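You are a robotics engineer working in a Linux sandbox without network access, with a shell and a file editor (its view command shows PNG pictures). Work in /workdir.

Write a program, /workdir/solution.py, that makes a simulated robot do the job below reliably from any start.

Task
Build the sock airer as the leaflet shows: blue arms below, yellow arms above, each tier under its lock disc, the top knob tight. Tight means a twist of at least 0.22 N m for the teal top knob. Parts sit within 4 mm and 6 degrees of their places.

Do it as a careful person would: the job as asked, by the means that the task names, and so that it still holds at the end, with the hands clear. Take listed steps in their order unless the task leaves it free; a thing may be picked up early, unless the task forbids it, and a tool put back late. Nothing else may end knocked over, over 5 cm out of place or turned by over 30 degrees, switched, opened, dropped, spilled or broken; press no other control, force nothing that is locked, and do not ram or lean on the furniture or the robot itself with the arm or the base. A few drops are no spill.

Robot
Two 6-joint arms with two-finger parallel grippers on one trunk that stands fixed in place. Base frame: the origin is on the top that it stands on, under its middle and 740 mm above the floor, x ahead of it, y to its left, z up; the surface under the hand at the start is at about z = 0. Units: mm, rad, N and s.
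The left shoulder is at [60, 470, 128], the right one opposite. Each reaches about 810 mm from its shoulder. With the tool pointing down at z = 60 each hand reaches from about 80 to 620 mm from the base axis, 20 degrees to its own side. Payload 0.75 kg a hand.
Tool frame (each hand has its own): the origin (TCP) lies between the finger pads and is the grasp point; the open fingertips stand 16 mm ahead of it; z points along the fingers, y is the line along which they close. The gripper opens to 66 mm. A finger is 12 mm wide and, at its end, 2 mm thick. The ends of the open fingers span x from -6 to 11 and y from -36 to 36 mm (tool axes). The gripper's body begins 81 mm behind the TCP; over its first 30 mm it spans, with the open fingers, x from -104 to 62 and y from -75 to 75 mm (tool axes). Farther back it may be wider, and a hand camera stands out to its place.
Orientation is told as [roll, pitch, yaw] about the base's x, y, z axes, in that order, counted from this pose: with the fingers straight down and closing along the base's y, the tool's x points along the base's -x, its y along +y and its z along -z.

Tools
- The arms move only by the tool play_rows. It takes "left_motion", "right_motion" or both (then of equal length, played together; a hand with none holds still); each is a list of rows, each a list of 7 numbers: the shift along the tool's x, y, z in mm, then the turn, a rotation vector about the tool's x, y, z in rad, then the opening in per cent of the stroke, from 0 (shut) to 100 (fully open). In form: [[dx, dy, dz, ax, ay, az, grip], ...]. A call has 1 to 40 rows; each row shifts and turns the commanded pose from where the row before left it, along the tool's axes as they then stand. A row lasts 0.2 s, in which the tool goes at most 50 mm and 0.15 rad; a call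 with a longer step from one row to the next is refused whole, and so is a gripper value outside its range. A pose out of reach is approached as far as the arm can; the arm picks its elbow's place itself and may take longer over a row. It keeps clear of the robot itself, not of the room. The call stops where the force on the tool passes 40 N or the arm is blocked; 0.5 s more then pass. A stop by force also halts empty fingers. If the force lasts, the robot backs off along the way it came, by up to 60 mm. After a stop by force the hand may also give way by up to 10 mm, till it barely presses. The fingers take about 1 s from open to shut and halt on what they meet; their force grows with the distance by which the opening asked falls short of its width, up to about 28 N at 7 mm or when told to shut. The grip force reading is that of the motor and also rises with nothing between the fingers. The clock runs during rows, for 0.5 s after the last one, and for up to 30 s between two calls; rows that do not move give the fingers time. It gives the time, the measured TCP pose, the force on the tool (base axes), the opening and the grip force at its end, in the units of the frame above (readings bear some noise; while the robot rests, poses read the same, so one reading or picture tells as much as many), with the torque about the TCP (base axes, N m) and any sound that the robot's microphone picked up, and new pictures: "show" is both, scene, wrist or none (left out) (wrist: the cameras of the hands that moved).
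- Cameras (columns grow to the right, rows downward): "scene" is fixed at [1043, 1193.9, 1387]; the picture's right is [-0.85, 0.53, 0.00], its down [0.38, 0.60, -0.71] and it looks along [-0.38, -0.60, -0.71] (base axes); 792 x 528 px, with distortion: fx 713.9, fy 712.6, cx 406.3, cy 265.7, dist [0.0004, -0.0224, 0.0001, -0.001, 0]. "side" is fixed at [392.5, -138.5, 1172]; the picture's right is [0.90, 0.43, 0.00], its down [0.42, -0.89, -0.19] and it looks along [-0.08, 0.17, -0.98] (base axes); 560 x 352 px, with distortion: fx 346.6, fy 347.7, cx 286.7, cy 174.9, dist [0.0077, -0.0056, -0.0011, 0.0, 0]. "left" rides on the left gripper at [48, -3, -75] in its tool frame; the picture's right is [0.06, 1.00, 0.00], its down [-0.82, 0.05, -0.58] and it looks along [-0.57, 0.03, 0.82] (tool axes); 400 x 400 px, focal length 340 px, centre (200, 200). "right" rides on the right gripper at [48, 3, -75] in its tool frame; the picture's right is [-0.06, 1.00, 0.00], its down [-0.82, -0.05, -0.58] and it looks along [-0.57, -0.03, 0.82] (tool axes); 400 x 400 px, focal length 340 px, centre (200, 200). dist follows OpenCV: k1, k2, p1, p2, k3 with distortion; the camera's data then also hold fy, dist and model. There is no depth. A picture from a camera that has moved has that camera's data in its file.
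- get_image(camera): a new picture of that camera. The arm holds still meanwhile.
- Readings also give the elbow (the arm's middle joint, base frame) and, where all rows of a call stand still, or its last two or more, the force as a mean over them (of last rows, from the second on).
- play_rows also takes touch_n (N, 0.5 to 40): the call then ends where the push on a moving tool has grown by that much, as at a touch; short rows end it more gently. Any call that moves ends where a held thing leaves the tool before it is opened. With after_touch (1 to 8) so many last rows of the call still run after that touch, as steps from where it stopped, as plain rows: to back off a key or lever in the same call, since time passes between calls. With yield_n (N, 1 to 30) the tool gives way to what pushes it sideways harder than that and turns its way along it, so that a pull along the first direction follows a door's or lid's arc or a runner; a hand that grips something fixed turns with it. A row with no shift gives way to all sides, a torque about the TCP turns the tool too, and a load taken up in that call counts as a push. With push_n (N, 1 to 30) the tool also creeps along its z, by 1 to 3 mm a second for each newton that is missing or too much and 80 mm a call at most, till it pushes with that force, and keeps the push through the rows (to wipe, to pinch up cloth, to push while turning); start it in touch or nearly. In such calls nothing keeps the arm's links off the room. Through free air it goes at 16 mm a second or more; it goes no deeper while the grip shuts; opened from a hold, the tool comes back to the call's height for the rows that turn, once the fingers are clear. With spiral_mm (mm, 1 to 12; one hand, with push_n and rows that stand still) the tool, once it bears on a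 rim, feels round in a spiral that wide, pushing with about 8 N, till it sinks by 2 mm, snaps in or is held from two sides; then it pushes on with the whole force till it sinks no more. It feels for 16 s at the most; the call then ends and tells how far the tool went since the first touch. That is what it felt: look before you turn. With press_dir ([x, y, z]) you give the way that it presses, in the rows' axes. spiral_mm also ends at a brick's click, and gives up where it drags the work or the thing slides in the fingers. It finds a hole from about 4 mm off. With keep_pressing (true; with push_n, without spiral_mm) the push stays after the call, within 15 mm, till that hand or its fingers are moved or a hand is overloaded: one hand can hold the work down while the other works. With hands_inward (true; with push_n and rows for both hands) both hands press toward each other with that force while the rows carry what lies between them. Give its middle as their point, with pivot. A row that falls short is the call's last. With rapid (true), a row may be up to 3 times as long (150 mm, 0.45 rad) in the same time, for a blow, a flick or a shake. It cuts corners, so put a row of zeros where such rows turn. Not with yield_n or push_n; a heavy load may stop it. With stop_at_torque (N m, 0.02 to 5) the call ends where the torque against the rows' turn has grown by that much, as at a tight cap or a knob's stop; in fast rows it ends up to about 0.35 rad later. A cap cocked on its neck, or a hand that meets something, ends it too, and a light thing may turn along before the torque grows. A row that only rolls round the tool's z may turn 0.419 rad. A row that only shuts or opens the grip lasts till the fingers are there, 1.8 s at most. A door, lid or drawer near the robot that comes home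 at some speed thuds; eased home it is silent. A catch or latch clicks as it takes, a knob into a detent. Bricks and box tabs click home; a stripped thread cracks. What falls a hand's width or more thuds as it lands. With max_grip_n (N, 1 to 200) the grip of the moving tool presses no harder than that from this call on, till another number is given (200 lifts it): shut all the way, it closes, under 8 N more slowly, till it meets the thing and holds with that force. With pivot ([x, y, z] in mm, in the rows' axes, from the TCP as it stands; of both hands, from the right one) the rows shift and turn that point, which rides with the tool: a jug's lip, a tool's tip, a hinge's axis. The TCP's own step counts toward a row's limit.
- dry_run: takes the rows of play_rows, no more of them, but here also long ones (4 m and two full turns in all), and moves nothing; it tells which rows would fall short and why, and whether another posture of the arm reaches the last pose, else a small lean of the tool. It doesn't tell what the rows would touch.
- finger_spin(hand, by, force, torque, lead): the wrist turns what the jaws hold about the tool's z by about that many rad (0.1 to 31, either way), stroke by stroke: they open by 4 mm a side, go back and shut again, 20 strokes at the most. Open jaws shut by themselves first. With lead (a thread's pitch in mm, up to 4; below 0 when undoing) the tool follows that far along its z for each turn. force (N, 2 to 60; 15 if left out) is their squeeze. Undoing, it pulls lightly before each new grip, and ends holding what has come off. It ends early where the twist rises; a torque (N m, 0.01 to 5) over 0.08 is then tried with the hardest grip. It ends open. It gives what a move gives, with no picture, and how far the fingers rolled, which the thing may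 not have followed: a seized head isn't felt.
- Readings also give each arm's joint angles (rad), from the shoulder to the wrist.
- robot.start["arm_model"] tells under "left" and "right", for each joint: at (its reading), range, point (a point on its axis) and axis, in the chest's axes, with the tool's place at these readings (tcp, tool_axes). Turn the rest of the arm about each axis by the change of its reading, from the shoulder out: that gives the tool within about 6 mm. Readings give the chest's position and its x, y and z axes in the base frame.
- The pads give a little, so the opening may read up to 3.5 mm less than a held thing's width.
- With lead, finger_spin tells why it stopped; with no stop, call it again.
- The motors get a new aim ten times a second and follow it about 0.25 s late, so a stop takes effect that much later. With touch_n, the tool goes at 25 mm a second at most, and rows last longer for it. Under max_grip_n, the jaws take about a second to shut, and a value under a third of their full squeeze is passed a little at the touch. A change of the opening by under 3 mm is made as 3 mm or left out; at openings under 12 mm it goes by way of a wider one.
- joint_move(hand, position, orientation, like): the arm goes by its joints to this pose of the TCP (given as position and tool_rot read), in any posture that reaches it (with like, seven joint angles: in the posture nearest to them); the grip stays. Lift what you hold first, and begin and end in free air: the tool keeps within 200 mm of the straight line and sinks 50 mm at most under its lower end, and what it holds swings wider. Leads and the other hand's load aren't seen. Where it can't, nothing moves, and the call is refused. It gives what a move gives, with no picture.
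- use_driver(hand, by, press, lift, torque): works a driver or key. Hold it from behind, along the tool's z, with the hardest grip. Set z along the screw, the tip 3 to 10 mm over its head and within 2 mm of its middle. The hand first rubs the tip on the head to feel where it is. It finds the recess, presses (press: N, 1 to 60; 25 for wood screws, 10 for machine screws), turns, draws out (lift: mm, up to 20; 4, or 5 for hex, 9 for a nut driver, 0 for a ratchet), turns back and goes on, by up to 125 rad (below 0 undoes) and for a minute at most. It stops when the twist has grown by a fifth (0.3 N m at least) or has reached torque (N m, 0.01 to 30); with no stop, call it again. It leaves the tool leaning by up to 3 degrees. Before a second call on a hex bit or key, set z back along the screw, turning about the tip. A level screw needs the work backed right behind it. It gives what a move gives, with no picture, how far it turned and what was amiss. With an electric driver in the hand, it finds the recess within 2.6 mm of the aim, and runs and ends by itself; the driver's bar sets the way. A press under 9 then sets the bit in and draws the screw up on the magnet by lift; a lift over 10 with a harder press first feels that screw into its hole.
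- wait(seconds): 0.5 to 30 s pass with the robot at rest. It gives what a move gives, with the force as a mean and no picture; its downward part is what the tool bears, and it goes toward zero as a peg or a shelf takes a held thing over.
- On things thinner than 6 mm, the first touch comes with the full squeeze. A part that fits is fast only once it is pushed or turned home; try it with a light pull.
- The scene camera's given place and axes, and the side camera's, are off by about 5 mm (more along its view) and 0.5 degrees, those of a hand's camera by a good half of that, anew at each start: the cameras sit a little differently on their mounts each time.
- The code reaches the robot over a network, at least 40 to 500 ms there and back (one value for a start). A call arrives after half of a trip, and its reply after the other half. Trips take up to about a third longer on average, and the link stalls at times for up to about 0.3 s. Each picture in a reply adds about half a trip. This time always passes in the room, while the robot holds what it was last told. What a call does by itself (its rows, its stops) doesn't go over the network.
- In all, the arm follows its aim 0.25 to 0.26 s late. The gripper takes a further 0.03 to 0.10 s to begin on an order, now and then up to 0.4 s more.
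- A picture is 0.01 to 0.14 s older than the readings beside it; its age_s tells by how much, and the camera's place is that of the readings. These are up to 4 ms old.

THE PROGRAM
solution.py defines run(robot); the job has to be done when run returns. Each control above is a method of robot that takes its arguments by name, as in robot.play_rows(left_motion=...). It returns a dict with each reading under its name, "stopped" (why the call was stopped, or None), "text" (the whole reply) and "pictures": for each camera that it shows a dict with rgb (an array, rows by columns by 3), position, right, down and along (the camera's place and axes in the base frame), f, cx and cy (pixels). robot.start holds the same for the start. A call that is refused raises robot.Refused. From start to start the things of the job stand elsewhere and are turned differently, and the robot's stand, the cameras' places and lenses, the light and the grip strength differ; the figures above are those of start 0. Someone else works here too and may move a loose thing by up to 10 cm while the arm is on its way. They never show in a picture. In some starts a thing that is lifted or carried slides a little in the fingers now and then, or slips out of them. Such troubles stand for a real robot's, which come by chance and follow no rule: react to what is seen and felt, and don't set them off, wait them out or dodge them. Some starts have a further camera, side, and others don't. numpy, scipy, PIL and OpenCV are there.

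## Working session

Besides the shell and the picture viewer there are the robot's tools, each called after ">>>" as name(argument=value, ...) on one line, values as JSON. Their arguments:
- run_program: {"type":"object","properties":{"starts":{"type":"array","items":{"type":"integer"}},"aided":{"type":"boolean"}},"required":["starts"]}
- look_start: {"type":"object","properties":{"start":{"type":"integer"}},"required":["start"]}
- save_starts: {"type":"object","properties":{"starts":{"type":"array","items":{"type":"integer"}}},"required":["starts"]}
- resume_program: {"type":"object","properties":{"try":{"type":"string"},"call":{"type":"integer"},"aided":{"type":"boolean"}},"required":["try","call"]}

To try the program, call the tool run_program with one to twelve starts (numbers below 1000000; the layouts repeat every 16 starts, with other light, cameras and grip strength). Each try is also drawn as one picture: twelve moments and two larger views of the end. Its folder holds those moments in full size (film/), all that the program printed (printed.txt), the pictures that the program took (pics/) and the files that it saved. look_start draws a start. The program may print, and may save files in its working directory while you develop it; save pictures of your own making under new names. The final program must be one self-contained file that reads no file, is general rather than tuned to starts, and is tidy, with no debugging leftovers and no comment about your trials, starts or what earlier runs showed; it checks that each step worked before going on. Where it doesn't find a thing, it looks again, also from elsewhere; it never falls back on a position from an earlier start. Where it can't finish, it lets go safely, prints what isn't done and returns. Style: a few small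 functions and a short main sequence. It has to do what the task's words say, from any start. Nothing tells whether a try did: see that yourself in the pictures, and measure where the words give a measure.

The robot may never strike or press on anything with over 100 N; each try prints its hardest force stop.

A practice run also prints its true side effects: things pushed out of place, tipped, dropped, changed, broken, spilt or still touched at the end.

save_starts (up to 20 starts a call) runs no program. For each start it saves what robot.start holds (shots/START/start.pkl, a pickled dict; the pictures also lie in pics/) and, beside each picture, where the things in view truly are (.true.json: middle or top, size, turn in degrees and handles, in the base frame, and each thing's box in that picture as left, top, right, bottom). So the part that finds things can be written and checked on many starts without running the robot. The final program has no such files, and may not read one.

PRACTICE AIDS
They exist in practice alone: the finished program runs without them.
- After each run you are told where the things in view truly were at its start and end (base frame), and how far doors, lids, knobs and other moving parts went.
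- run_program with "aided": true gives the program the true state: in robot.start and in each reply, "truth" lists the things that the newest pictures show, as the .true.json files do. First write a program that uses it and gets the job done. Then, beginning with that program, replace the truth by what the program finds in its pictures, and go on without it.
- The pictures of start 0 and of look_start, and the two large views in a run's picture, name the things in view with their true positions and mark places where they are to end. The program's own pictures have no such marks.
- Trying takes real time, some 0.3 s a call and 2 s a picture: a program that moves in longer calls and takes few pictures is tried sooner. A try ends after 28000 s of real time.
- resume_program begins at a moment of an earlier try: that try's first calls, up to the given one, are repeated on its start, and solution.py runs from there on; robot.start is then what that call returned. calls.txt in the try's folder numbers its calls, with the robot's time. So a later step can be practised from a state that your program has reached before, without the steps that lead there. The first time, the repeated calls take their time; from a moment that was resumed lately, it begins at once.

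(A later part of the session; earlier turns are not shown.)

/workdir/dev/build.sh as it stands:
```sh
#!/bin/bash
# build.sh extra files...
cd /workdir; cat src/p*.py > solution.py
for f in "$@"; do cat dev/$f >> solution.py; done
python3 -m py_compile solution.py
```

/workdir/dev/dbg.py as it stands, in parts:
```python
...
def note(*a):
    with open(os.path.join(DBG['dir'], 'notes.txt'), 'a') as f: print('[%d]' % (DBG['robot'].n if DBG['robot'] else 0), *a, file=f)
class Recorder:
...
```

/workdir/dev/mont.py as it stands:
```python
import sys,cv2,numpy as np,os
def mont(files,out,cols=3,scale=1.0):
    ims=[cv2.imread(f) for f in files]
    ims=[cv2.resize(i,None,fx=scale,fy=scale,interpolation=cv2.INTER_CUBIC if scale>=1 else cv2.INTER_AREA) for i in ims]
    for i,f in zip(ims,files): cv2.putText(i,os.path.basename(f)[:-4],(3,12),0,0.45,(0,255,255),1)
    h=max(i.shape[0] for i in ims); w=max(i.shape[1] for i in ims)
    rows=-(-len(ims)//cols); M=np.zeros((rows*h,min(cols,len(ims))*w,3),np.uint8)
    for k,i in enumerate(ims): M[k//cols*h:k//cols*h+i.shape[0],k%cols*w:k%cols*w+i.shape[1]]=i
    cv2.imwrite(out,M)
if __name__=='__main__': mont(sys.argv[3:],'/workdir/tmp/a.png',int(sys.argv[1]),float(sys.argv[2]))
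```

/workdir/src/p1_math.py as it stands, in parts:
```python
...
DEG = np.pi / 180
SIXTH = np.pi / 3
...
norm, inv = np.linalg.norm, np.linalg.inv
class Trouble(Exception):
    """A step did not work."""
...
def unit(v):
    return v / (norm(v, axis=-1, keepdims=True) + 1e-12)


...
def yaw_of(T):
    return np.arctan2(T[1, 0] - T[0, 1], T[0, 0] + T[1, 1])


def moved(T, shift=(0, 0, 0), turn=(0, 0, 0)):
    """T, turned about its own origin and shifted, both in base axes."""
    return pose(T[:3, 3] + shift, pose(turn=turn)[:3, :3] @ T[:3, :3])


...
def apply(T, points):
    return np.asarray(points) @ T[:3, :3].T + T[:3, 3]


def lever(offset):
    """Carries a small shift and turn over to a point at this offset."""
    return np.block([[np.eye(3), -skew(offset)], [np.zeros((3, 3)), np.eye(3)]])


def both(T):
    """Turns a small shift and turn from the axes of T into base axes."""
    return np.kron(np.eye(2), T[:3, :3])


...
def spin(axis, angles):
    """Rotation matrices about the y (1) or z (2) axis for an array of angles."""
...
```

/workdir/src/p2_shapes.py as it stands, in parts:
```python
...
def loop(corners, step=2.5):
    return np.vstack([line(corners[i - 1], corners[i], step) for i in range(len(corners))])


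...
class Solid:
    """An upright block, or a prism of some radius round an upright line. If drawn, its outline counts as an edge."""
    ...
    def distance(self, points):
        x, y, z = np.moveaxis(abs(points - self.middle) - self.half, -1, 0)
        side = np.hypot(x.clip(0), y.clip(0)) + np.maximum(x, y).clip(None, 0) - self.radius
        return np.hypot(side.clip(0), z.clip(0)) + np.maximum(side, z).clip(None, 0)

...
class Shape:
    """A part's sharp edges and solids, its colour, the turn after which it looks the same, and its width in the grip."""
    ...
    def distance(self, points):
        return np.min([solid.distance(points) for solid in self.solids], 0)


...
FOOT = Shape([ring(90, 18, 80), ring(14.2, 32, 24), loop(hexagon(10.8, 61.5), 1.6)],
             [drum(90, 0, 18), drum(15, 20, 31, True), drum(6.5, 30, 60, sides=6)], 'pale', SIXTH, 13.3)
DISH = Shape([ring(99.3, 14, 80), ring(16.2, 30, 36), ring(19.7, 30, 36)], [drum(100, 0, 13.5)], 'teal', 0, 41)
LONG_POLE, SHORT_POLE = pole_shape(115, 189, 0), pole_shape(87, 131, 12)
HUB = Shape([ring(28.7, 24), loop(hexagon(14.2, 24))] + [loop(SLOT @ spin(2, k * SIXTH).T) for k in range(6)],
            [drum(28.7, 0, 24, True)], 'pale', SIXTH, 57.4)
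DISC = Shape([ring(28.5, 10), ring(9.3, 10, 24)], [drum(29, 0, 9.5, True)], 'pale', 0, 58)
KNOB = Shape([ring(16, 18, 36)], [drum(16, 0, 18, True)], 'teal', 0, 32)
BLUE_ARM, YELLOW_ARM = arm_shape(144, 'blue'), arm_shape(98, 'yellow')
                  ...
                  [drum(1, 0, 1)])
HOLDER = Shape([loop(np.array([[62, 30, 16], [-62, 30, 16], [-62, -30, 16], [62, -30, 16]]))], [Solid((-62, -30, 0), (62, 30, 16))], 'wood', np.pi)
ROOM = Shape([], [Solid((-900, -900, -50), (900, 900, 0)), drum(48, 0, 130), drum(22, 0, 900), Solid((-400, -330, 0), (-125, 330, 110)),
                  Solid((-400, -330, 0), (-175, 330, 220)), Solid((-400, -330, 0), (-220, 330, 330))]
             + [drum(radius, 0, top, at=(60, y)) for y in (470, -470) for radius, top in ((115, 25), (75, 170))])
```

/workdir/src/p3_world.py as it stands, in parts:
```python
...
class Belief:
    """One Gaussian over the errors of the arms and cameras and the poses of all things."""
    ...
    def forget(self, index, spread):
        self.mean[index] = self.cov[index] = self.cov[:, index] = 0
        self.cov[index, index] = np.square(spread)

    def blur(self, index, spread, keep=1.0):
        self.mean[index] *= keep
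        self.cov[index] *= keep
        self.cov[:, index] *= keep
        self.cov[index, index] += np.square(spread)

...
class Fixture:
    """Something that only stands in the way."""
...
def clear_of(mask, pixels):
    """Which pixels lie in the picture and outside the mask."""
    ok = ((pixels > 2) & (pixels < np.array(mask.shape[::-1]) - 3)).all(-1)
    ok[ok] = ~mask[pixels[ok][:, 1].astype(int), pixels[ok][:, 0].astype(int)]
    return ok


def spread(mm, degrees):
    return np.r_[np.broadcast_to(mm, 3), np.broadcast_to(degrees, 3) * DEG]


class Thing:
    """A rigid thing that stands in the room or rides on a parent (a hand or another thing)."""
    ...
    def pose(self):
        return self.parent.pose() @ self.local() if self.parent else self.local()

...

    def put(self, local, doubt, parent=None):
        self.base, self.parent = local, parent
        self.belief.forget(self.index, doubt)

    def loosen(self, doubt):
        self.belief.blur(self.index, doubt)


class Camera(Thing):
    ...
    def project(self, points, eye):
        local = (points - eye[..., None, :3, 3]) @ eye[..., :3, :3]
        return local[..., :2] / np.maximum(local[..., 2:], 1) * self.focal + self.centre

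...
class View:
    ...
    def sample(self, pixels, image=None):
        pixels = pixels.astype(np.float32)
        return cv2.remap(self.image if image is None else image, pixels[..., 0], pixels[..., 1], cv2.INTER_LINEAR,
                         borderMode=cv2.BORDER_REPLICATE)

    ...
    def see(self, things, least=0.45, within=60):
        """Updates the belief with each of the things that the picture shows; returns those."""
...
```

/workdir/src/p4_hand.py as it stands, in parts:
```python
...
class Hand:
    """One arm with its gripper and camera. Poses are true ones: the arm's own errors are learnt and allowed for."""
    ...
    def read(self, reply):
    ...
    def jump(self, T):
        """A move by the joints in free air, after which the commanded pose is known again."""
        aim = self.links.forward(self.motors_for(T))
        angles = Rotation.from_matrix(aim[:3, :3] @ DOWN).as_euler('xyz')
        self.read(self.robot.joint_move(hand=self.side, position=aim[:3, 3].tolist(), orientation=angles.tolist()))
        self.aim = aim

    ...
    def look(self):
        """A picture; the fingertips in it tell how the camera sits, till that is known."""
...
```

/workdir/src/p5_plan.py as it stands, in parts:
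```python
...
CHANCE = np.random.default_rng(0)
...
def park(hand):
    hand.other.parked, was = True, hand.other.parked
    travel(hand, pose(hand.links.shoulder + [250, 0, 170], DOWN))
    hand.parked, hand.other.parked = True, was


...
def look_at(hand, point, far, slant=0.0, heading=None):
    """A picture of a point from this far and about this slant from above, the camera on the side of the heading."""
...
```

View /workdir/tmp/a.png

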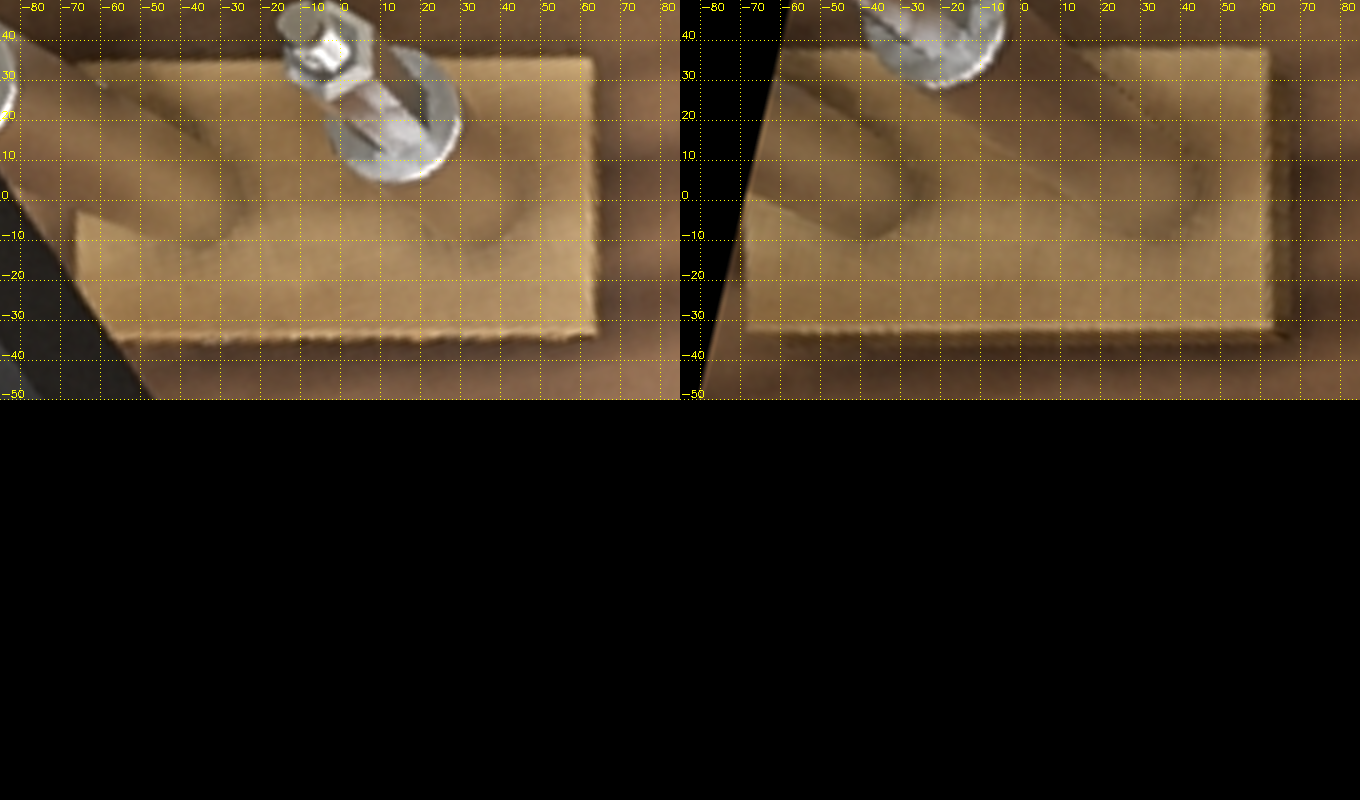

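```bash
cd /workdir && python3 - <<'E'
import re
p='src/p2_shapes.py'; s=open(p).read()
s=s.replace("HOLDER = Shape([loop(np.array([[62, 30, 16], [-62, 30, 16], [-62, -30, 16], [62, -30, 16]]))], [Solid((-62, -30, 0), (62, 30, 16))], 'wood', np.pi)",
"HOLDER = Shape([loop(np.array([[65, 35, 16], [-65, 35, 16], [-65, -35, 16], [65, -35, 16]]))], [Solid((-65, -35, 0), (65, 35, 16))], 'wood', np.pi)")
open(p,'w').write(s)
p='src/p3_world.py'; s=open(p).read()
s=s.replace('''    def put(self, local, doubt, parent=None):
        self.base, self.parent = local, parent
        self.belief.forget(self.index, doubt)

    def loosen(self, doubt):
        self.belief.blur(self.index, doubt)
''','''    def put(self, local, doubt, parent=None, about=np.eye(4)):
        self.base, self.parent = local, parent
        self.belief.forget(self.index, 0)
        self.loosen(doubt, about)

    def loosen(self, doubt, about=np.eye(4)):
        """Adds doubt, given in the axes of a pose in the thing's own frame."""
        shifts = lever(-about[:3, 3]) @ both(about) * doubt
        self.belief.cov[np.ix_(self.index, self.index)] += shifts @ shifts.T
''')
open(p,'w').write(s)
E
cat > src/p6_find.py <<'E'

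# ---------------------------------------------------------------- finding the parts

TABLE = np.array([[-110, -600], [540, 620]])
SWEEP = [(200, 0, 0, 10), (390, 70, 70, 10), (340, 330, -60, 0), (270, 500, 140, 20), (190, 260, 0, 15), (10, 220, 100, 0)]
CELL = 2.0


def likeness(image, colour):
    """How well each pixel has this colour, from 0 to 1."""
    def rise(value, low, high):
        return np.clip((value - low) / (high - low), 0, 1)

    r, g, b = np.moveaxis(image + 1, -1, 0)
    hue = (g - b) / np.maximum(r - b, 12)
    hue = hue - np.median(np.r_[hue[(r > 1.25 * b) & (hue < 0.62) & (r > 60)], 0.45])
    return {'pale': rise(b / r, 0.74, 0.86) * rise(b / r, 1.45, 1.3) * rise(g, 50, 70),
            'teal': rise(g / r, 1.1, 1.3) * rise(b / g, 1.18, 1.08),
            'blue': rise(b / r, 1.15, 1.35) * rise(b / g, 1.05, 1.15),
            'yellow': rise(hue, 0.14, 0.28) * rise((g - b) / r, 0.15, 0.25) * rise(r / g, 0.9, 1),
            'wood': rise(hue, 0.04, 0.1) * rise(b / r, 0.8, 0.72)}[colour].astype(np.float32)


def scan(view, shape, rest):
    """Poses, like rest but for place and yaw, where the picture has the shape's colour and size, and whether it shows it all."""
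    solid, eye = shape.solids[0], view.camera.pose()
    middle = apply(rest, solid.middle)
    floor = np.stack(np.meshgrid(*[np.arange(*span, CELL) for span in TABLE.T], [middle[2] + solid.half[2] / 2], indexing='ij'), -1)[:, :, 0]
    pixels = view.project(floor, eye)
    shown = clear_of(view.mask, pixels).astype(np.float32)
    colour = view.sample(pixels, likeness(view.image, shape.colour)) * shown
    steps = np.arange(-(count := int((norm(solid.half[:2]) + solid.radius + 14) / CELL)), count + 1) * CELL
    patch = np.stack(np.meshgrid(steps, steps, [0], indexing='ij'), -1)[:, :, 0]
    scores, whole, yaws = [], [], [0.0] if solid.radius else np.arange(0, np.pi, 4 * DEG)
    for yaw in yaws:
        out = Solid(-solid.half - 99 * Z, solid.half + 99 * Z, solid.radius).distance(patch @ spin(2, yaw))
        core, band = ((a / a.sum()).astype(np.float32) for a in (out < 0, (out > 2) & (out < 12)))
        inner, outer, inner_shown, outer_shown = (cv2.filter2D(a, -1, k, borderType=0) for a in (colour, shown) for k in (core, band))
        scores.append((inner - outer * inner_shown / (outer_shown + 0.01)) / np.sqrt(inner_shown.clip(0.3)))
        whole.append(outer_shown > (0.985 if shape.period > np.pi else 0.7))
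    best, found = np.max(scores, 0), []
    peaks = np.argwhere((best > 0.4) & (best == cv2.dilate(best, np.ones((13, 13)))))
    for i, j in sorted(peaks, key=lambda peak: -best[tuple(peak)])[:8]:
        k = np.argmax([score[i, j] for score in scores])
        found.append((best[i, j], pose(floor[i, j] * [1, 1, 0], yaws[k] * Z) @ pose(-middle * [1, 1, 0]) @ rest, whole[k][i, j]))
    return found


def middle_of(shape, T):
    return apply(T, shape.solids[0].middle)


def vacant(belief, shape, T):
    """Whether the middle of a shape at this pose is clear of all that is known."""
    middle = middle_of(shape, T)
    column = middle + np.outer([-20, 0, 20], Z) * (middle[2] > 25)
    return all(other.shape.distance(apply(inv(other.pose()), column)).min() > (-1 if other.shape is ROOM else 14)
               for other in belief.things + belief.fixtures[:1])


def poles_seen(view, holder, poles):
    """Tries both ways in which the poles may stand on their holder."""
    belief, tries = view.belief, []
    start = belief.mean, belief.cov
    for side in (35, -35):
        belief.mean, belief.cov = (a.copy() for a in start)
        for pole in poles:
            pole.put(pose((side if pole.shape is LONG_POLE else -side, 0, 16)), spread([0.7, 0.7, 0.2], [0.2, 0.2, 3]), holder)
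        view.see(poles, 0.4, 6)
        tries.append((min(pole.score[0] for pole in poles), belief.mean, belief.cov, [pole.base for pole in poles]))
    worse, better = sorted(tries, key=lambda t: t[0])
    if better[0] < max(0.45, worse[0] + 0.15):
        belief.mean, belief.cov = start
        return False
    _, belief.mean, belief.cov, bases = better
    for pole, base in zip(poles, bases):
        pole.base = base
    belief.things += poles
    return True


def discover(view, parts):
    """Looks in the picture for those of the parts whose place is not known; returns places worth a better look."""
    belief, leads = view.belief, []
    poles = [part for part in parts if not part.shape.colour]
    for shape in dict.fromkeys(part.shape for part in parts if part.shape.colour):
        missing = [part for part in parts if part.shape is shape and part not in belief.things]
        for score, T, whole in scan(view, shape, pose(50 * Z * (shape.period > np.pi))) if missing else ():
            if missing and vacant(belief, shape, T):
                missing[0].put(T, spread([40, 40, 0.3], [0.3, 0.3, {0: 0, SIXTH: 20}.get(shape.period, 3)]))
                if whole and view.see(missing[:1], 0.55 if shape is HOLDER else 0.62, 12) and (shape is not HOLDER or poles_seen(view, missing[0], poles)):
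                    belief.things.append(missing.pop(0))
                else:
                    leads.append((score, shape, T))
    return leads


def glance(hands, point, *how):
    """A picture of a point by the nearer hand that can take it, with all known things in it measured."""
    for hand in sorted(hands, key=lambda hand: norm(hand.links.shoulder - point)):
        try:
            view = look_at(hand, point, *how)
        except Trouble:
            continue
        view.see([thing for thing in hand.belief.things if thing.shape.colour])
        return view
    return None


def search(hands, parts):
    """Looks over the table, and then closer at all that may be a part, till the place of each part is known."""
    belief, leads, visited = hands[0].belief, [], []
    spots = [(hand, np.array([x, side * y, 0.0]), side * turn * DEG, slant * DEG) for hand, side in zip(hands, (1, -1)) for x, y, turn, slant in SWEEP]
    while missing := [part for part in parts if part not in belief.things]:
        leads = [(score - 0.3 * sum(norm(middle_of(shape, T) - point) < 30 for point in visited), shape, T) for score, shape, T in leads
                 if any(part.shape is shape for part in missing) and vacant(belief, shape, T)]
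        if spots:
            hand, point, turn, slant = spots.pop(0)
            view = glance([hand], point, 380, slant, np.arctan2(*(point - hand.links.shoulder)[1::-1]) + turn)
        elif leads and len(visited) < 30:
            _, shape, T = leads.pop(int(np.argmax([lead[0] for lead in leads])))
            again = sum(norm(middle_of(shape, T) - point) < 30 for point in visited)
            visited.append(middle_of(shape, T))
            high = shape is HOLDER
            view = glance(hands, visited[-1] + 70 * high * Z, 330, 20 * DEG * (high or again > 0), CHANCE.uniform(0, 7) if again else None)
        else:
            raise Trouble('cannot find the ' + ', '.join(part.name for part in missing))
        leads += discover(view, parts) if view else []


def orient(hands, arms):
    """Turns each arm's frame so that it begins at the end under which the tab is seen."""
    for arm in arms:
        for attempt in range(6):
            if abs(arm.vote) < 0.5:
                heading = yaw_of(arm.pose()) + np.pi / 2 + np.pi * attempt
                view = glance(hands, middle_of(arm.shape, arm.pose()), 280, 35 * DEG, heading)
                for other in arms if view else ():
                    other.vote += tab_vote(view, other)
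        if abs(arm.vote) < 0.5:
            raise Trouble('cannot tell the ends of a %s apart' % arm.name)
    for arm in arms:
        if arm.vote < 0:
            arm.put(arm.pose() @ pose(2 * arm.shape.solids[0].middle * X, np.pi * Z), spread([1, 1, 0.3], 0.3))
            arm.vote *= -1


def tab_vote(view, arm):
    """How much more of the arm's colour is seen under its first end than under its other end."""
    T, eye = arm.pose(), view.camera.pose()
    sight = unit(apply(inv(T), eye[:3, 3]) - arm.shape.solids[0].middle)
    patch = np.array([(x, 0, z) for x in (-3, -1.5, 0) for z in (-17, -15, -13)], float)
    pixels = view.project(apply(T, [patch, patch * [-1, 1, 1] + 2 * arm.shape.solids[0].middle * X]), eye)
    if arm.score[0] < 0.45 or abs(sight[1]) < 0.4 or not clear_of(view.mask, pixels).all():
        return 0.0
    first, other = view.sample(pixels, likeness(view.image, arm.shape.colour)).mean(1)
    return first - other
E
cat > dev/ex8.py <<'E'
def setup(robot):
    B=Belief(); L,R=hands=[Hand(robot,B,s) for s in ('left','right')]; L.other,R.other=R,L
    parts=[Thing(B,n,s,np.eye(4),spread(0,0)) for n,s,k in (('foot',FOOT,1),('dish',DISH,1),('hub',HUB,2),('disc',DISC,2),('knob',KNOB,1),('blue',BLUE_ARM,6),('yellow',YELLOW_ARM,6),('holder',HOLDER,1),('long',LONG_POLE,1),('short',SHORT_POLE,1)) for _ in range(k)]
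    for p in parts: p.vote=0.
    B.fixtures=[Fixture(ROOM),Fixture(Shape([],[Solid((-150,-650,0),(600,650,205))]))]
    for h in hands: h.jump(moved(h.pose(),[0,0,270-h.pose()[2,3]]))
    for h in hands: park(h)
    search(hands,parts)
    B.fixtures.pop()
    for s in (BLUE_ARM,YELLOW_ARM): orient(hands,[p for p in parts if p.shape is s])
    return B,hands,parts
def run(robot):
    robot=Recorder(robot)
    B,hands,parts=setup(robot)
    for p in parts:
        c=middle_of(p.shape,p.pose()); tr=min(robot.start['truth'],key=lambda t:norm(c[:2]-t['centre'][:2]))
        note('FOUND',p.name,c,round(yaw_of(p.pose())/DEG,1),round(p.vote,2),'|',*((tr['name'],c[:2]-tr['centre'][:2],tr['yaw']) if norm(c[:2]-tr['centre'][:2])<20 else ()))
    print('found all after',robot.n,'calls',hands[0].reply['time_s'])
E
bash dev/build.sh dbg.py ex8.py
```

```text
(no output)
```

>>> run_program(starts=[0,15,6,14], aided=true)

```text
start 0: the program ran to its end; ended at 297 s after 64 calls; force stops 0; side effects: none; picture: runs/010_start0/film.png
truly, at the start (base frame, mm): airer foot middle [220.0, 150.0, 31.0], turned 90.0 degrees; teal drip dish middle [47.0, -190.0, 15.0], turned -97.0 degrees; long airer pole middle [8.0, 246.0, 111.0], turned 113.0 degrees; white hub middle [310.0, -6.0, 12.0], turned 55.0 degrees; long blue arm middle [416.0, -188.0, 33.0], turned 84.0 degrees; long blue arm middle [373.0, -183.0, 33.0], turned 84.0 degrees; long blue arm middle [329.0, -179.0, 33.0], turned 84.0 degrees; long blue arm middle [285.0, -174.0, 33.0], turned 84.0 degrees; long blue arm middle [242.0, -169.0, 33.0], turned 84.0 degrees; long blue arm middle [198.0, -164.0, 33.0], turned 84.0 degrees; grey lock disc middle [147.0, 331.0, 5.0], turned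 -111.0 degrees; short airer pole middle [-20.0, 311.0, 88.0], turned 113.0 degrees; white hub middle [455.0, 133.0, 12.0], turned -144.0 degrees; short yellow arm middle [431.0, 411.0, 33.0], turned 88.0 degrees; short yellow arm middle [388.0, 413.0, 33.0], turned 88.0 degrees; short yellow arm middle [344.0, 415.0, 33.0], turned 88.0 degrees
truly, at the end (base frame, mm): airer foot middle [220.0, 150.0, 31.0], turned 90.0 degrees; teal drip dish middle [47.0, -190.0, 15.0], turned -97.0 degrees; long airer pole middle [8.0, 246.0, 111.0], turned 113.0 degrees; white hub middle [310.0, -6.0, 12.0], turned 55.0 degrees; long blue arm middle [416.0, -188.0, 33.0], turned 84.0 degrees; long blue arm middle [373.0, -183.0, 33.0], turned 84.0 degrees; long blue arm middle [329.0, -179.0, 33.0], turned 84.0 degrees; long blue arm middle [285.0, -174.0, 33.0], turned 84.0 degrees; long blue arm middle [242.0, -169.0, 33.0], turned 84.0 degrees; long blue arm middle [198.0, -164.0, 33.0], turned 84.0 degrees; grey lock disc middle [147.0, 331.0, 5.0], turned -111.0 degrees; short airer pole middle [-20.0, 311.0, 88.0], turned 113.0 degrees; white hub middle [455.0, 133.0, 12.0], turned -144.0 degrees; short yellow arm middle [431.0, 411.0, 33.0], turned 88.0 degrees; short yellow arm middle [388.0, 413.0, 33.0], turned 88.0 degrees; short yellow arm middle [344.0, 415.0, 33.0], turned 88.0 degrees
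found all after 64 calls 296.7

start 15: the program ran to its end; ended at 285 s after 64 calls; force stops 0; side effects: none; picture: runs/010_start15/film.png
truly, at the start (base frame, mm): airer foot middle [184.0, 75.0, 31.0], turned 93.0 degrees; teal drip dish middle [62.0, -250.0, 15.0], turned 86.0 degrees; long airer pole middle [-2.0, 226.0, 111.0], turned 97.0 degrees; white hub middle [309.0, -110.0, 12.0], turned -90.0 degrees; long blue arm middle [453.0, -289.0, 33.0], turned 90.0 degrees; long blue arm middle [409.0, -290.0, 33.0], turned 90.0 degrees; long blue arm middle [365.0, -290.0, 33.0], turned 90.0 degrees; long blue arm middle [321.0, -290.0, 33.0], turned 90.0 degrees; long blue arm middle [277.0, -290.0, 33.0], turned 90.0 degrees; long blue arm middle [233.0, -291.0, 33.0], turned 90.0 degrees; grey lock disc middle [409.0, 196.0, 5.0], turned -140.0 degrees; short airer pole middle [-10.0, 295.0, 88.0], turned 97.0 degrees; white hub middle [356.0, 82.0, 12.0], turned -85.0 degrees; short yellow arm middle [453.0, 358.0, 33.0], turned 87.0 degrees; short yellow arm middle [409.0, 360.0, 33.0], turned 87.0 degrees; short yellow arm middle [365.0, 362.0, 33.0], turned 87.0 degrees
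truly, at the end (base frame, mm): airer foot middle [184.0, 75.0, 31.0], turned 93.0 degrees; teal drip dish middle [62.0, -250.0, 15.0], turned 86.0 degrees; long airer pole middle [-2.0, 226.0, 111.0], turned 97.0 degrees; white hub middle [309.0, -110.0, 12.0], turned -90.0 degrees; long blue arm middle [453.0, -289.0, 33.0], turned 90.0 degrees; long blue arm middle [409.0, -290.0, 33.0], turned 90.0 degrees; long blue arm middle [365.0, -290.0, 33.0], turned 90.0 degrees; long blue arm middle [321.0, -290.0, 33.0], turned 90.0 degrees; long blue arm middle [277.0, -290.0, 33.0], turned 90.0 degrees; long blue arm middle [233.0, -291.0, 33.0], turned 90.0 degrees; grey lock disc middle [409.0, 196.0, 5.0], turned -140.0 degrees; short airer pole middle [-10.0, 295.0, 88.0], turned 97.0 degrees; white hub middle [356.0, 82.0, 12.0], turned -85.0 degrees; short yellow arm middle [453.0, 358.0, 33.0], turned 87.0 degrees; short yellow arm middle [409.0, 360.0, 33.0], turned 87.0 degrees; short yellow arm middle [365.0, 362.0, 33.0], turned 87.0 degrees
found all after 64 calls 284.5

start 6: the program ran to its end; ended at 265 s after 52 calls; force stops 0; side effects: none; picture: runs/010_start6/film.png
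truly, at the start (base frame, mm): airer foot middle [247.0, 58.0, 31.0], turned -81.0 degrees; teal drip dish middle [-19.0, -225.0, 15.0], turned 113.0 degrees; long airer pole middle [14.0, 248.0, 111.0], turned 114.0 degrees; white hub middle [339.0, -107.0, 12.0], turned 152.0 degrees; long blue arm middle [374.0, -287.0, 33.0], turned 80.0 degrees; long blue arm middle [331.0, -280.0, 33.0], turned 80.0 degrees; long blue arm middle [287.0, -272.0, 33.0], turned 80.0 degrees; long blue arm middle [244.0, -265.0, 33.0], turned 80.0 degrees; long blue arm middle [201.0, -257.0, 33.0], turned 80.0 degrees; long blue arm middle [157.0, -250.0, 33.0], turned 80.0 degrees; grey lock disc middle [414.0, 10.0, 5.0], turned -53.0 degrees; short airer pole middle [-14.0, 312.0, 88.0], turned 114.0 degrees; white hub middle [160.0, 247.0, 12.0], turned -88.0 degrees; short yellow arm middle [403.0, 366.0, 33.0], turned 96.0 degrees; short yellow arm middle [359.0, 362.0, 33.0], turned 96.0 degrees; short yellow arm middle [315.0, 357.0, 33.0], turned 96.0 degrees
truly, at the end (base frame, mm): airer foot middle [247.0, 58.0, 31.0], turned -81.0 degrees; teal drip dish middle [-19.0, -225.0, 15.0], turned 113.0 degrees; long airer pole middle [14.0, 248.0, 111.0], turned 114.0 degrees; white hub middle [339.0, -107.0, 12.0], turned 152.0 degrees; long blue arm middle [374.0, -287.0, 33.0], turned 80.0 degrees; long blue arm middle [331.0, -280.0, 33.0], turned 80.0 degrees; long blue arm middle [287.0, -272.0, 33.0], turned 80.0 degrees; long blue arm middle [244.0, -265.0, 33.0], turned 80.0 degrees; long blue arm middle [201.0, -257.0, 33.0], turned 80.0 degrees; long blue arm middle [157.0, -250.0, 33.0], turned 80.0 degrees; grey lock disc middle [414.0, 10.0, 5.0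], turned -53.0 degrees; short airer pole middle [-14.0, 312.0, 88.0], turned 114.0 degrees; white hub middle [160.0, 247.0, 12.0], turned -88.0 degrees; short yellow arm middle [403.0, 366.0, 33.0], turned 96.0 degrees; short yellow arm middle [359.0, 362.0, 33.0], turned 96.0 degrees; short yellow arm middle [315.0, 357.0, 33.0], turned 96.0 degrees
found all after 52 calls 264.6

start 14: the program ran to its end; ended at 300 s after 67 calls; force stops 0; side effects: none; picture: runs/010_start14/film.png
truly, at the start (base frame, mm): airer foot middle [220.0, -50.0, 31.0], turned 90.0 degrees; teal drip dish middle [34.0, -264.0, 15.0], turned -90.0 degrees; long airer pole middle [41.0, 182.0, 111.0], turned 113.0 degrees; white hub middle [367.0, -127.0, 12.0], turned 178.0 degrees; long blue arm middle [435.0, -268.0, 33.0], turned 102.0 degrees; long blue arm middle [392.0, -277.0, 33.0], turned 102.0 degrees; long blue arm middle [349.0, -286.0, 33.0], turned 102.0 degrees; long blue arm middle [306.0, -294.0, 33.0], turned 102.0 degrees; long blue arm middle [263.0, -303.0, 33.0], turned 102.0 degrees; long blue arm middle [220.0, -312.0, 33.0], turned 102.0 degrees; grey lock disc middle [241.0, 100.0, 5.0], turned -126.0 degrees; short airer pole middle [13.0, 246.0, 88.0], turned 113.0 degrees; white hub middle [453.0, 6.0, 12.0], turned -159.0 degrees; short yellow arm middle [348.0, 198.0, 33.0], turned 59.0 degrees; short yellow arm middle [310.0, 221.0, 33.0], turned 59.0 degrees; short yellow arm middle [272.0, 243.0, 33.0], turned 59.0 degrees
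truly, at the end (base frame, mm): airer foot middle [220.0, -50.0, 31.0], turned 90.0 degrees; teal drip dish middle [34.0, -264.0, 15.0], turned -90.0 degrees; long airer pole middle [41.0, 182.0, 111.0], turned 113.0 degrees; white hub middle [367.0, -127.0, 12.0], turned 178.0 degrees; long blue arm middle [435.0, -268.0, 33.0], turned 102.0 degrees; long blue arm middle [392.0, -277.0, 33.0], turned 102.0 degrees; long blue arm middle [349.0, -286.0, 33.0], turned 102.0 degrees; long blue arm middle [306.0, -294.0, 33.0], turned 102.0 degrees; long blue arm middle [263.0, -303.0, 33.0], turned 102.0 degrees; long blue arm middle [220.0, -312.0, 33.0], turned 102.0 degrees; grey lock disc middle [241.0, 100.0, 5.0], turned -126.0 degrees; short airer pole middle [13.0, 246.0, 88.0], turned 113.0 degrees; white hub middle [453.0, 6.0, 12.0], turned -159.0 degrees; short yellow arm middle [348.0, 198.0, 33.0], turned 59.0 degrees; short yellow arm middle [310.0, 221.0, 33.0], turned 59.0 degrees; short yellow arm middle [272.0, 243.0, 33.0], turned 59.0 degrees
found all after 67 calls 299.4
```

```bash
cd /workdir && grep -h FOUND runs/010_start0/notes.txt | cut -c11-110; for s in 15 6 14; do echo; grep -h FOUND runs/010_start$s/notes.txt | grep -E 'blue|yellow|long|short|holder' | sed 's/.*FOUND//; s/|.*//' | awk '{printf "%s %s %s; ", $1,$(NF-1),$NF}'; done; echo; grep -h -E 'long\(|short\(' runs/010_start*/notes.txt; grep -h '>>' runs/010*/notes.txt | cut -c1-200 | sort | uniq -c | head
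```

```text
 foot [222.19 144.7    9.79] -11.1 0.0 | airer foot [ 2.19 -5.3 ] 90.0
 dish [  49.24 -196.1     6.9 ] 0.0 0.0 | teal drip dish [ 2.24 -6.1 ] -97.0
 hub [312.39 -11.46  12.1 ] -4.5 0.0 | white hub [ 2.39 -5.46] 55.0
 hub [459.69 125.9   12.19] -24.1 0.0 | white hub [ 4.69 -7.1 ] -144.0
 disc [353.01 294.68   4.18] 0.0 0.0 |
 disc [149.46 328.1    4.92] 0.0 0.0 | grey lock disc [ 2.46 -2.9 ] -111.0
 knob [308.71 513.83   9.08] 0.0 0.0 |
 blue [ 199.32 -178.41   54.75] -96.6 1.16 | long blue arm [  1.32 -14.41] 84.0
 blue [ 331.8  -183.61   54.83] 83.6 0.75 | long blue arm [ 2.8  -4.61] 84.0
 blue [ 419.92 -193.36   54.95] 83.8 0.71 | long blue arm [ 3.92 -5.36] 84.0
 blue [ 375.98 -188.44   54.87] 83.5 0.82 | long blue arm [ 2.98 -5.44] 84.0
 blue [ 287.78 -178.74   54.81] 83.5 0.65 | long blue arm [ 2.78 -4.74] 84.0
 blue [ 243.69 -173.93   54.67] 83.6 0.86 | long blue arm [ 1.69 -4.93] 84.0
 yellow [303.27 412.77  55.24] 87.5 2.31 |
 yellow [347.7  410.91  55.2 ] 87.5 1.89 | short yellow arm [ 3.7  -4.09] 88.0
 yellow [259.05 414.62  55.37] 87.7 2.39 |
 yellow [392.14 409.    55.15] 87.5 1.69 | short yellow arm [ 4.14 -4.  ] 88.0
 yellow [436.39 407.04  54.94] 87.4 0.87 | short yellow arm [ 5.39 -3.96] 88.0
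 yellow [214.53 416.77  55.25] 87.6 1.39 |
 holder [ -4.73 275.41   7.33] 113.0 0.0 |
 long [  9.53 242.92  72.65] 114.3 0.0 | long airer pole [ 1.53 -3.08] 113.0
 short [-18.29 307.62  59.01] 112.0 0.0 | short airer pole [ 1.71 -3.38] 113.0

blue 90.1 1.71; blue 90.0 1.99; blue 90.6 2.0; blue 90.0 2.0; blue 89.9 1.53; blue 90.3 1.16; yellow 87.0 2.69; yellow 87.0 2.38; yellow 87.1 1.8; yellow 87.2 1.43; yellow 87.2 1.11; yellow 87.2 2.81; holder 97.0 0.0; long 98.7 0.0; short 95.9 0.0; 
blue 81.7 1.64; blue 81.8 1.78; blue 81.3 1.58; blue 81.1 0.61; blue 81.7 1.6; blue 82.0 0.94; yellow 95.5 1.43; yellow 95.7 1.45; yellow 95.6 1.26; yellow 95.6 0.57; yellow 95.7 1.06; yellow 96.1 1.56; holder 114.3 0.0; long 115.7 0.0; short 112.9 0.0; 
blue 101.6 2.15; blue 102.0 3.24; blue 101.7 1.03; blue 101.6 2.67; blue 101.2 2.41; blue 101.5 0.81; yellow 58.9 1.9; yellow 58.9 1.63; yellow 58.9 1.42; yellow 58.8 1.66; yellow 59.0 1.49; yellow 58.8 0.97; holder 113.2 0.0; long 114.2 0.0; short 116.8 0.0; 
[6] see left !long(0.32,55,0.0mm,0.0d)
[6] see left !short(0.21,93,0.0mm,0.0d)
[6] see left !short(0.20,73,0.0mm,0.0d)
[6] see left short(0.48,35,0.9mm,0.5d)
[14] see left !long(0.15,150,0.0mm,0.0d) !short(0.25,120,0.0mm,0.0d)
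[14] see left !long(0.22,150,0.0mm,0.0d) !short(0.32,120,0.0mm,0.0d)
[19] see left short(0.48,120,0.4mm,1.5d)
[19] see left long(0.66,150,0.5mm,1.2d) short(0.90,30,0.2mm,0.8d)
[12] see left !long(0.22,81,0.0mm,0.0d)
[12] see left !short(0.24,99,0.0mm,0.0d)
[16] see left !long(0.33,28,0.0mm,0.0d)
[16] see left !short(0.24,78,0.0mm,0.0d)
[16] see left !long(0.23,150,0.0mm,0.0d) !short(0.22,120,0.0mm,0.0d)
[16] see left !long(0.26,150,0.0mm,0.0d) !short(0.25,120,0.0mm,0.0d)
[16] see left !long(0.28,99,0.1mm,0.1d) short(0.42,21,0.3mm,0.4d)
[16] see left !short(0.32,120,0.0mm,0.0d)
[16] see left !long(0.30,150,0.0mm,0.0d) !short(0.23,84,0.0mm,0.0d)
[16] see left !long(0.29,31,0.0mm,0.0d) !short(0.30,120,0.0mm,0.0d)
[19] see left long(0.48,150,0.2mm,1.8d) !short(0.28,120,0.2mm,0.2d)
[19] see left long(0.60,150,0.5mm,1.1d) short(0.84,120,0.5mm,3.7d)
[14] see left !long(0.14,144,0.0mm,0.0d) !short(0.29,120,0.0mm,0.0d)
[14] see left !long(0.20,92,0.0mm,0.0d) !short(0.21,120,0.0mm,0.0d)
[19] see left !long(0.32,135,0.0mm,0.0d) !short(0.38,120,0.0mm,0.0d)
[19] see left long(0.73,150,0.5mm,2.0d) short(0.76,120,0.4mm,1.0d)
[14] see left !long(0.09,110,0.0mm,0.0d) !short(0.22,120,0.0mm,0.0d)
[14] see left !long(0.12,150,0.0mm,0.0d) !short(0.14,120,0.0mm,0.0d)
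[14] see left !long(0.07,140,0.0mm,0.0d) !short(0.17,39,0.0mm,0.0d)
[14] see left !long(0.14,28,0.0mm,0.0d) !short(0.24,120,0.0mm,0.0d)
[19] see left long(0.46,27,0.8mm,0.7d) short(0.55,120,0.7mm,0.7d)
[19] see left long(0.76,150,0.7mm,1.4d) short(0.96,52,0.4mm,1.2d)
```

```bash
cd /workdir && grep -n 'blue' runs/010_start0/notes.txt | grep see | cut -c1-260 | head -20; ls runs/010_start0/*.jpg | tr '\n' ' '
```

```text
45:[32] see right blue(0.77,104,5.9mm,0.7d)
48:[37] see right hub(0.97,69,4.6mm,0.3d) blue(0.63,104,9.2mm,0.3d) dish(0.98,32,14.5mm,0.8d)
49:[37] see right blue(0.85,104,1.7mm,0.8d)
50:[37] see right blue(0.80,104,2.2mm,0.6d)
51:[37] see right blue(0.99,104,1.7mm,0.8d)
52:[37] see right blue(0.85,104,2.5mm,0.8d)
53:[37] see right blue(0.96,104,2.1mm,0.6d)
56:[43] see right blue(0.67,104,3.5mm,0.9d) dish(1.00,29,3.7mm,0.6d) blue(0.96,104,4.8mm,0.8d) blue(0.98,104,5.6mm,0.9d) blue(0.91,104,5.1mm,0.8d) blue(0.96,104,4.3mm,0.8d) blue(0.91,104,4.0mm,0.8d)
57:[45] see right blue(0.67,104,2.1mm,0.4d) dish(0.81,152,3.4mm,0.6d) blue(0.78,104,1.8mm,0.5d) blue(0.94,104,2.0mm,0.5d)
58:[47] see right blue(0.86,104,2.0mm,0.3d) blue(0.93,104,1.9mm,0.2d) blue(0.85,104,1.9mm,0.3d)
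runs/010_start0/v0006_left.jpg runs/010_start0/v0009_left.jpg runs/010_start0/v0012_left.jpg runs/010_start0/v0014_left.jpg runs/010_start0/v0016_left.jpg runs/010_start0/v0019_left.jpg runs/010_start0/v0022_right.jpg runs/010_start0/v0025_right.jpg runs/010_start0/v0028_right.jpg runs/010_start0/v0030_right.jpg runs/010_start0/v0032_right.jpg runs/010_start0/v0035_right.jpg runs/010_start0/v0037_right.jpg runs/010_start0/v0040_left.jpg runs/010_start0/v0043_right.jpg runs/010_start0/v0045_right.jpg runs/010_start0/v0047_right.jpg runs/010_start0/v0050_left.jpg runs/010_start0/v0052_left.jpg runs/010_start0/v0054_left.jpg runs/010_start0/v0056_left.jpg runs/010_start0/v0058_left.jpg runs/010_start0/v0060_left.jpg runs/010_start0/v0062_left.jpg runs/010_start0/v0064_left.jpg 
```

```bash
cd /workdir && python3 dev/mont.py 3 0.6 runs/010_start0/v0032_right.jpg runs/010_start0/v0037_right.jpg runs/010_start0/v0043_right.jpg runs/010_start0/v0045_right.jpg runs/010_start0/v0050_left.jpg runs/010_start0/v0052_left.jpg
```

```text
(no output)
```

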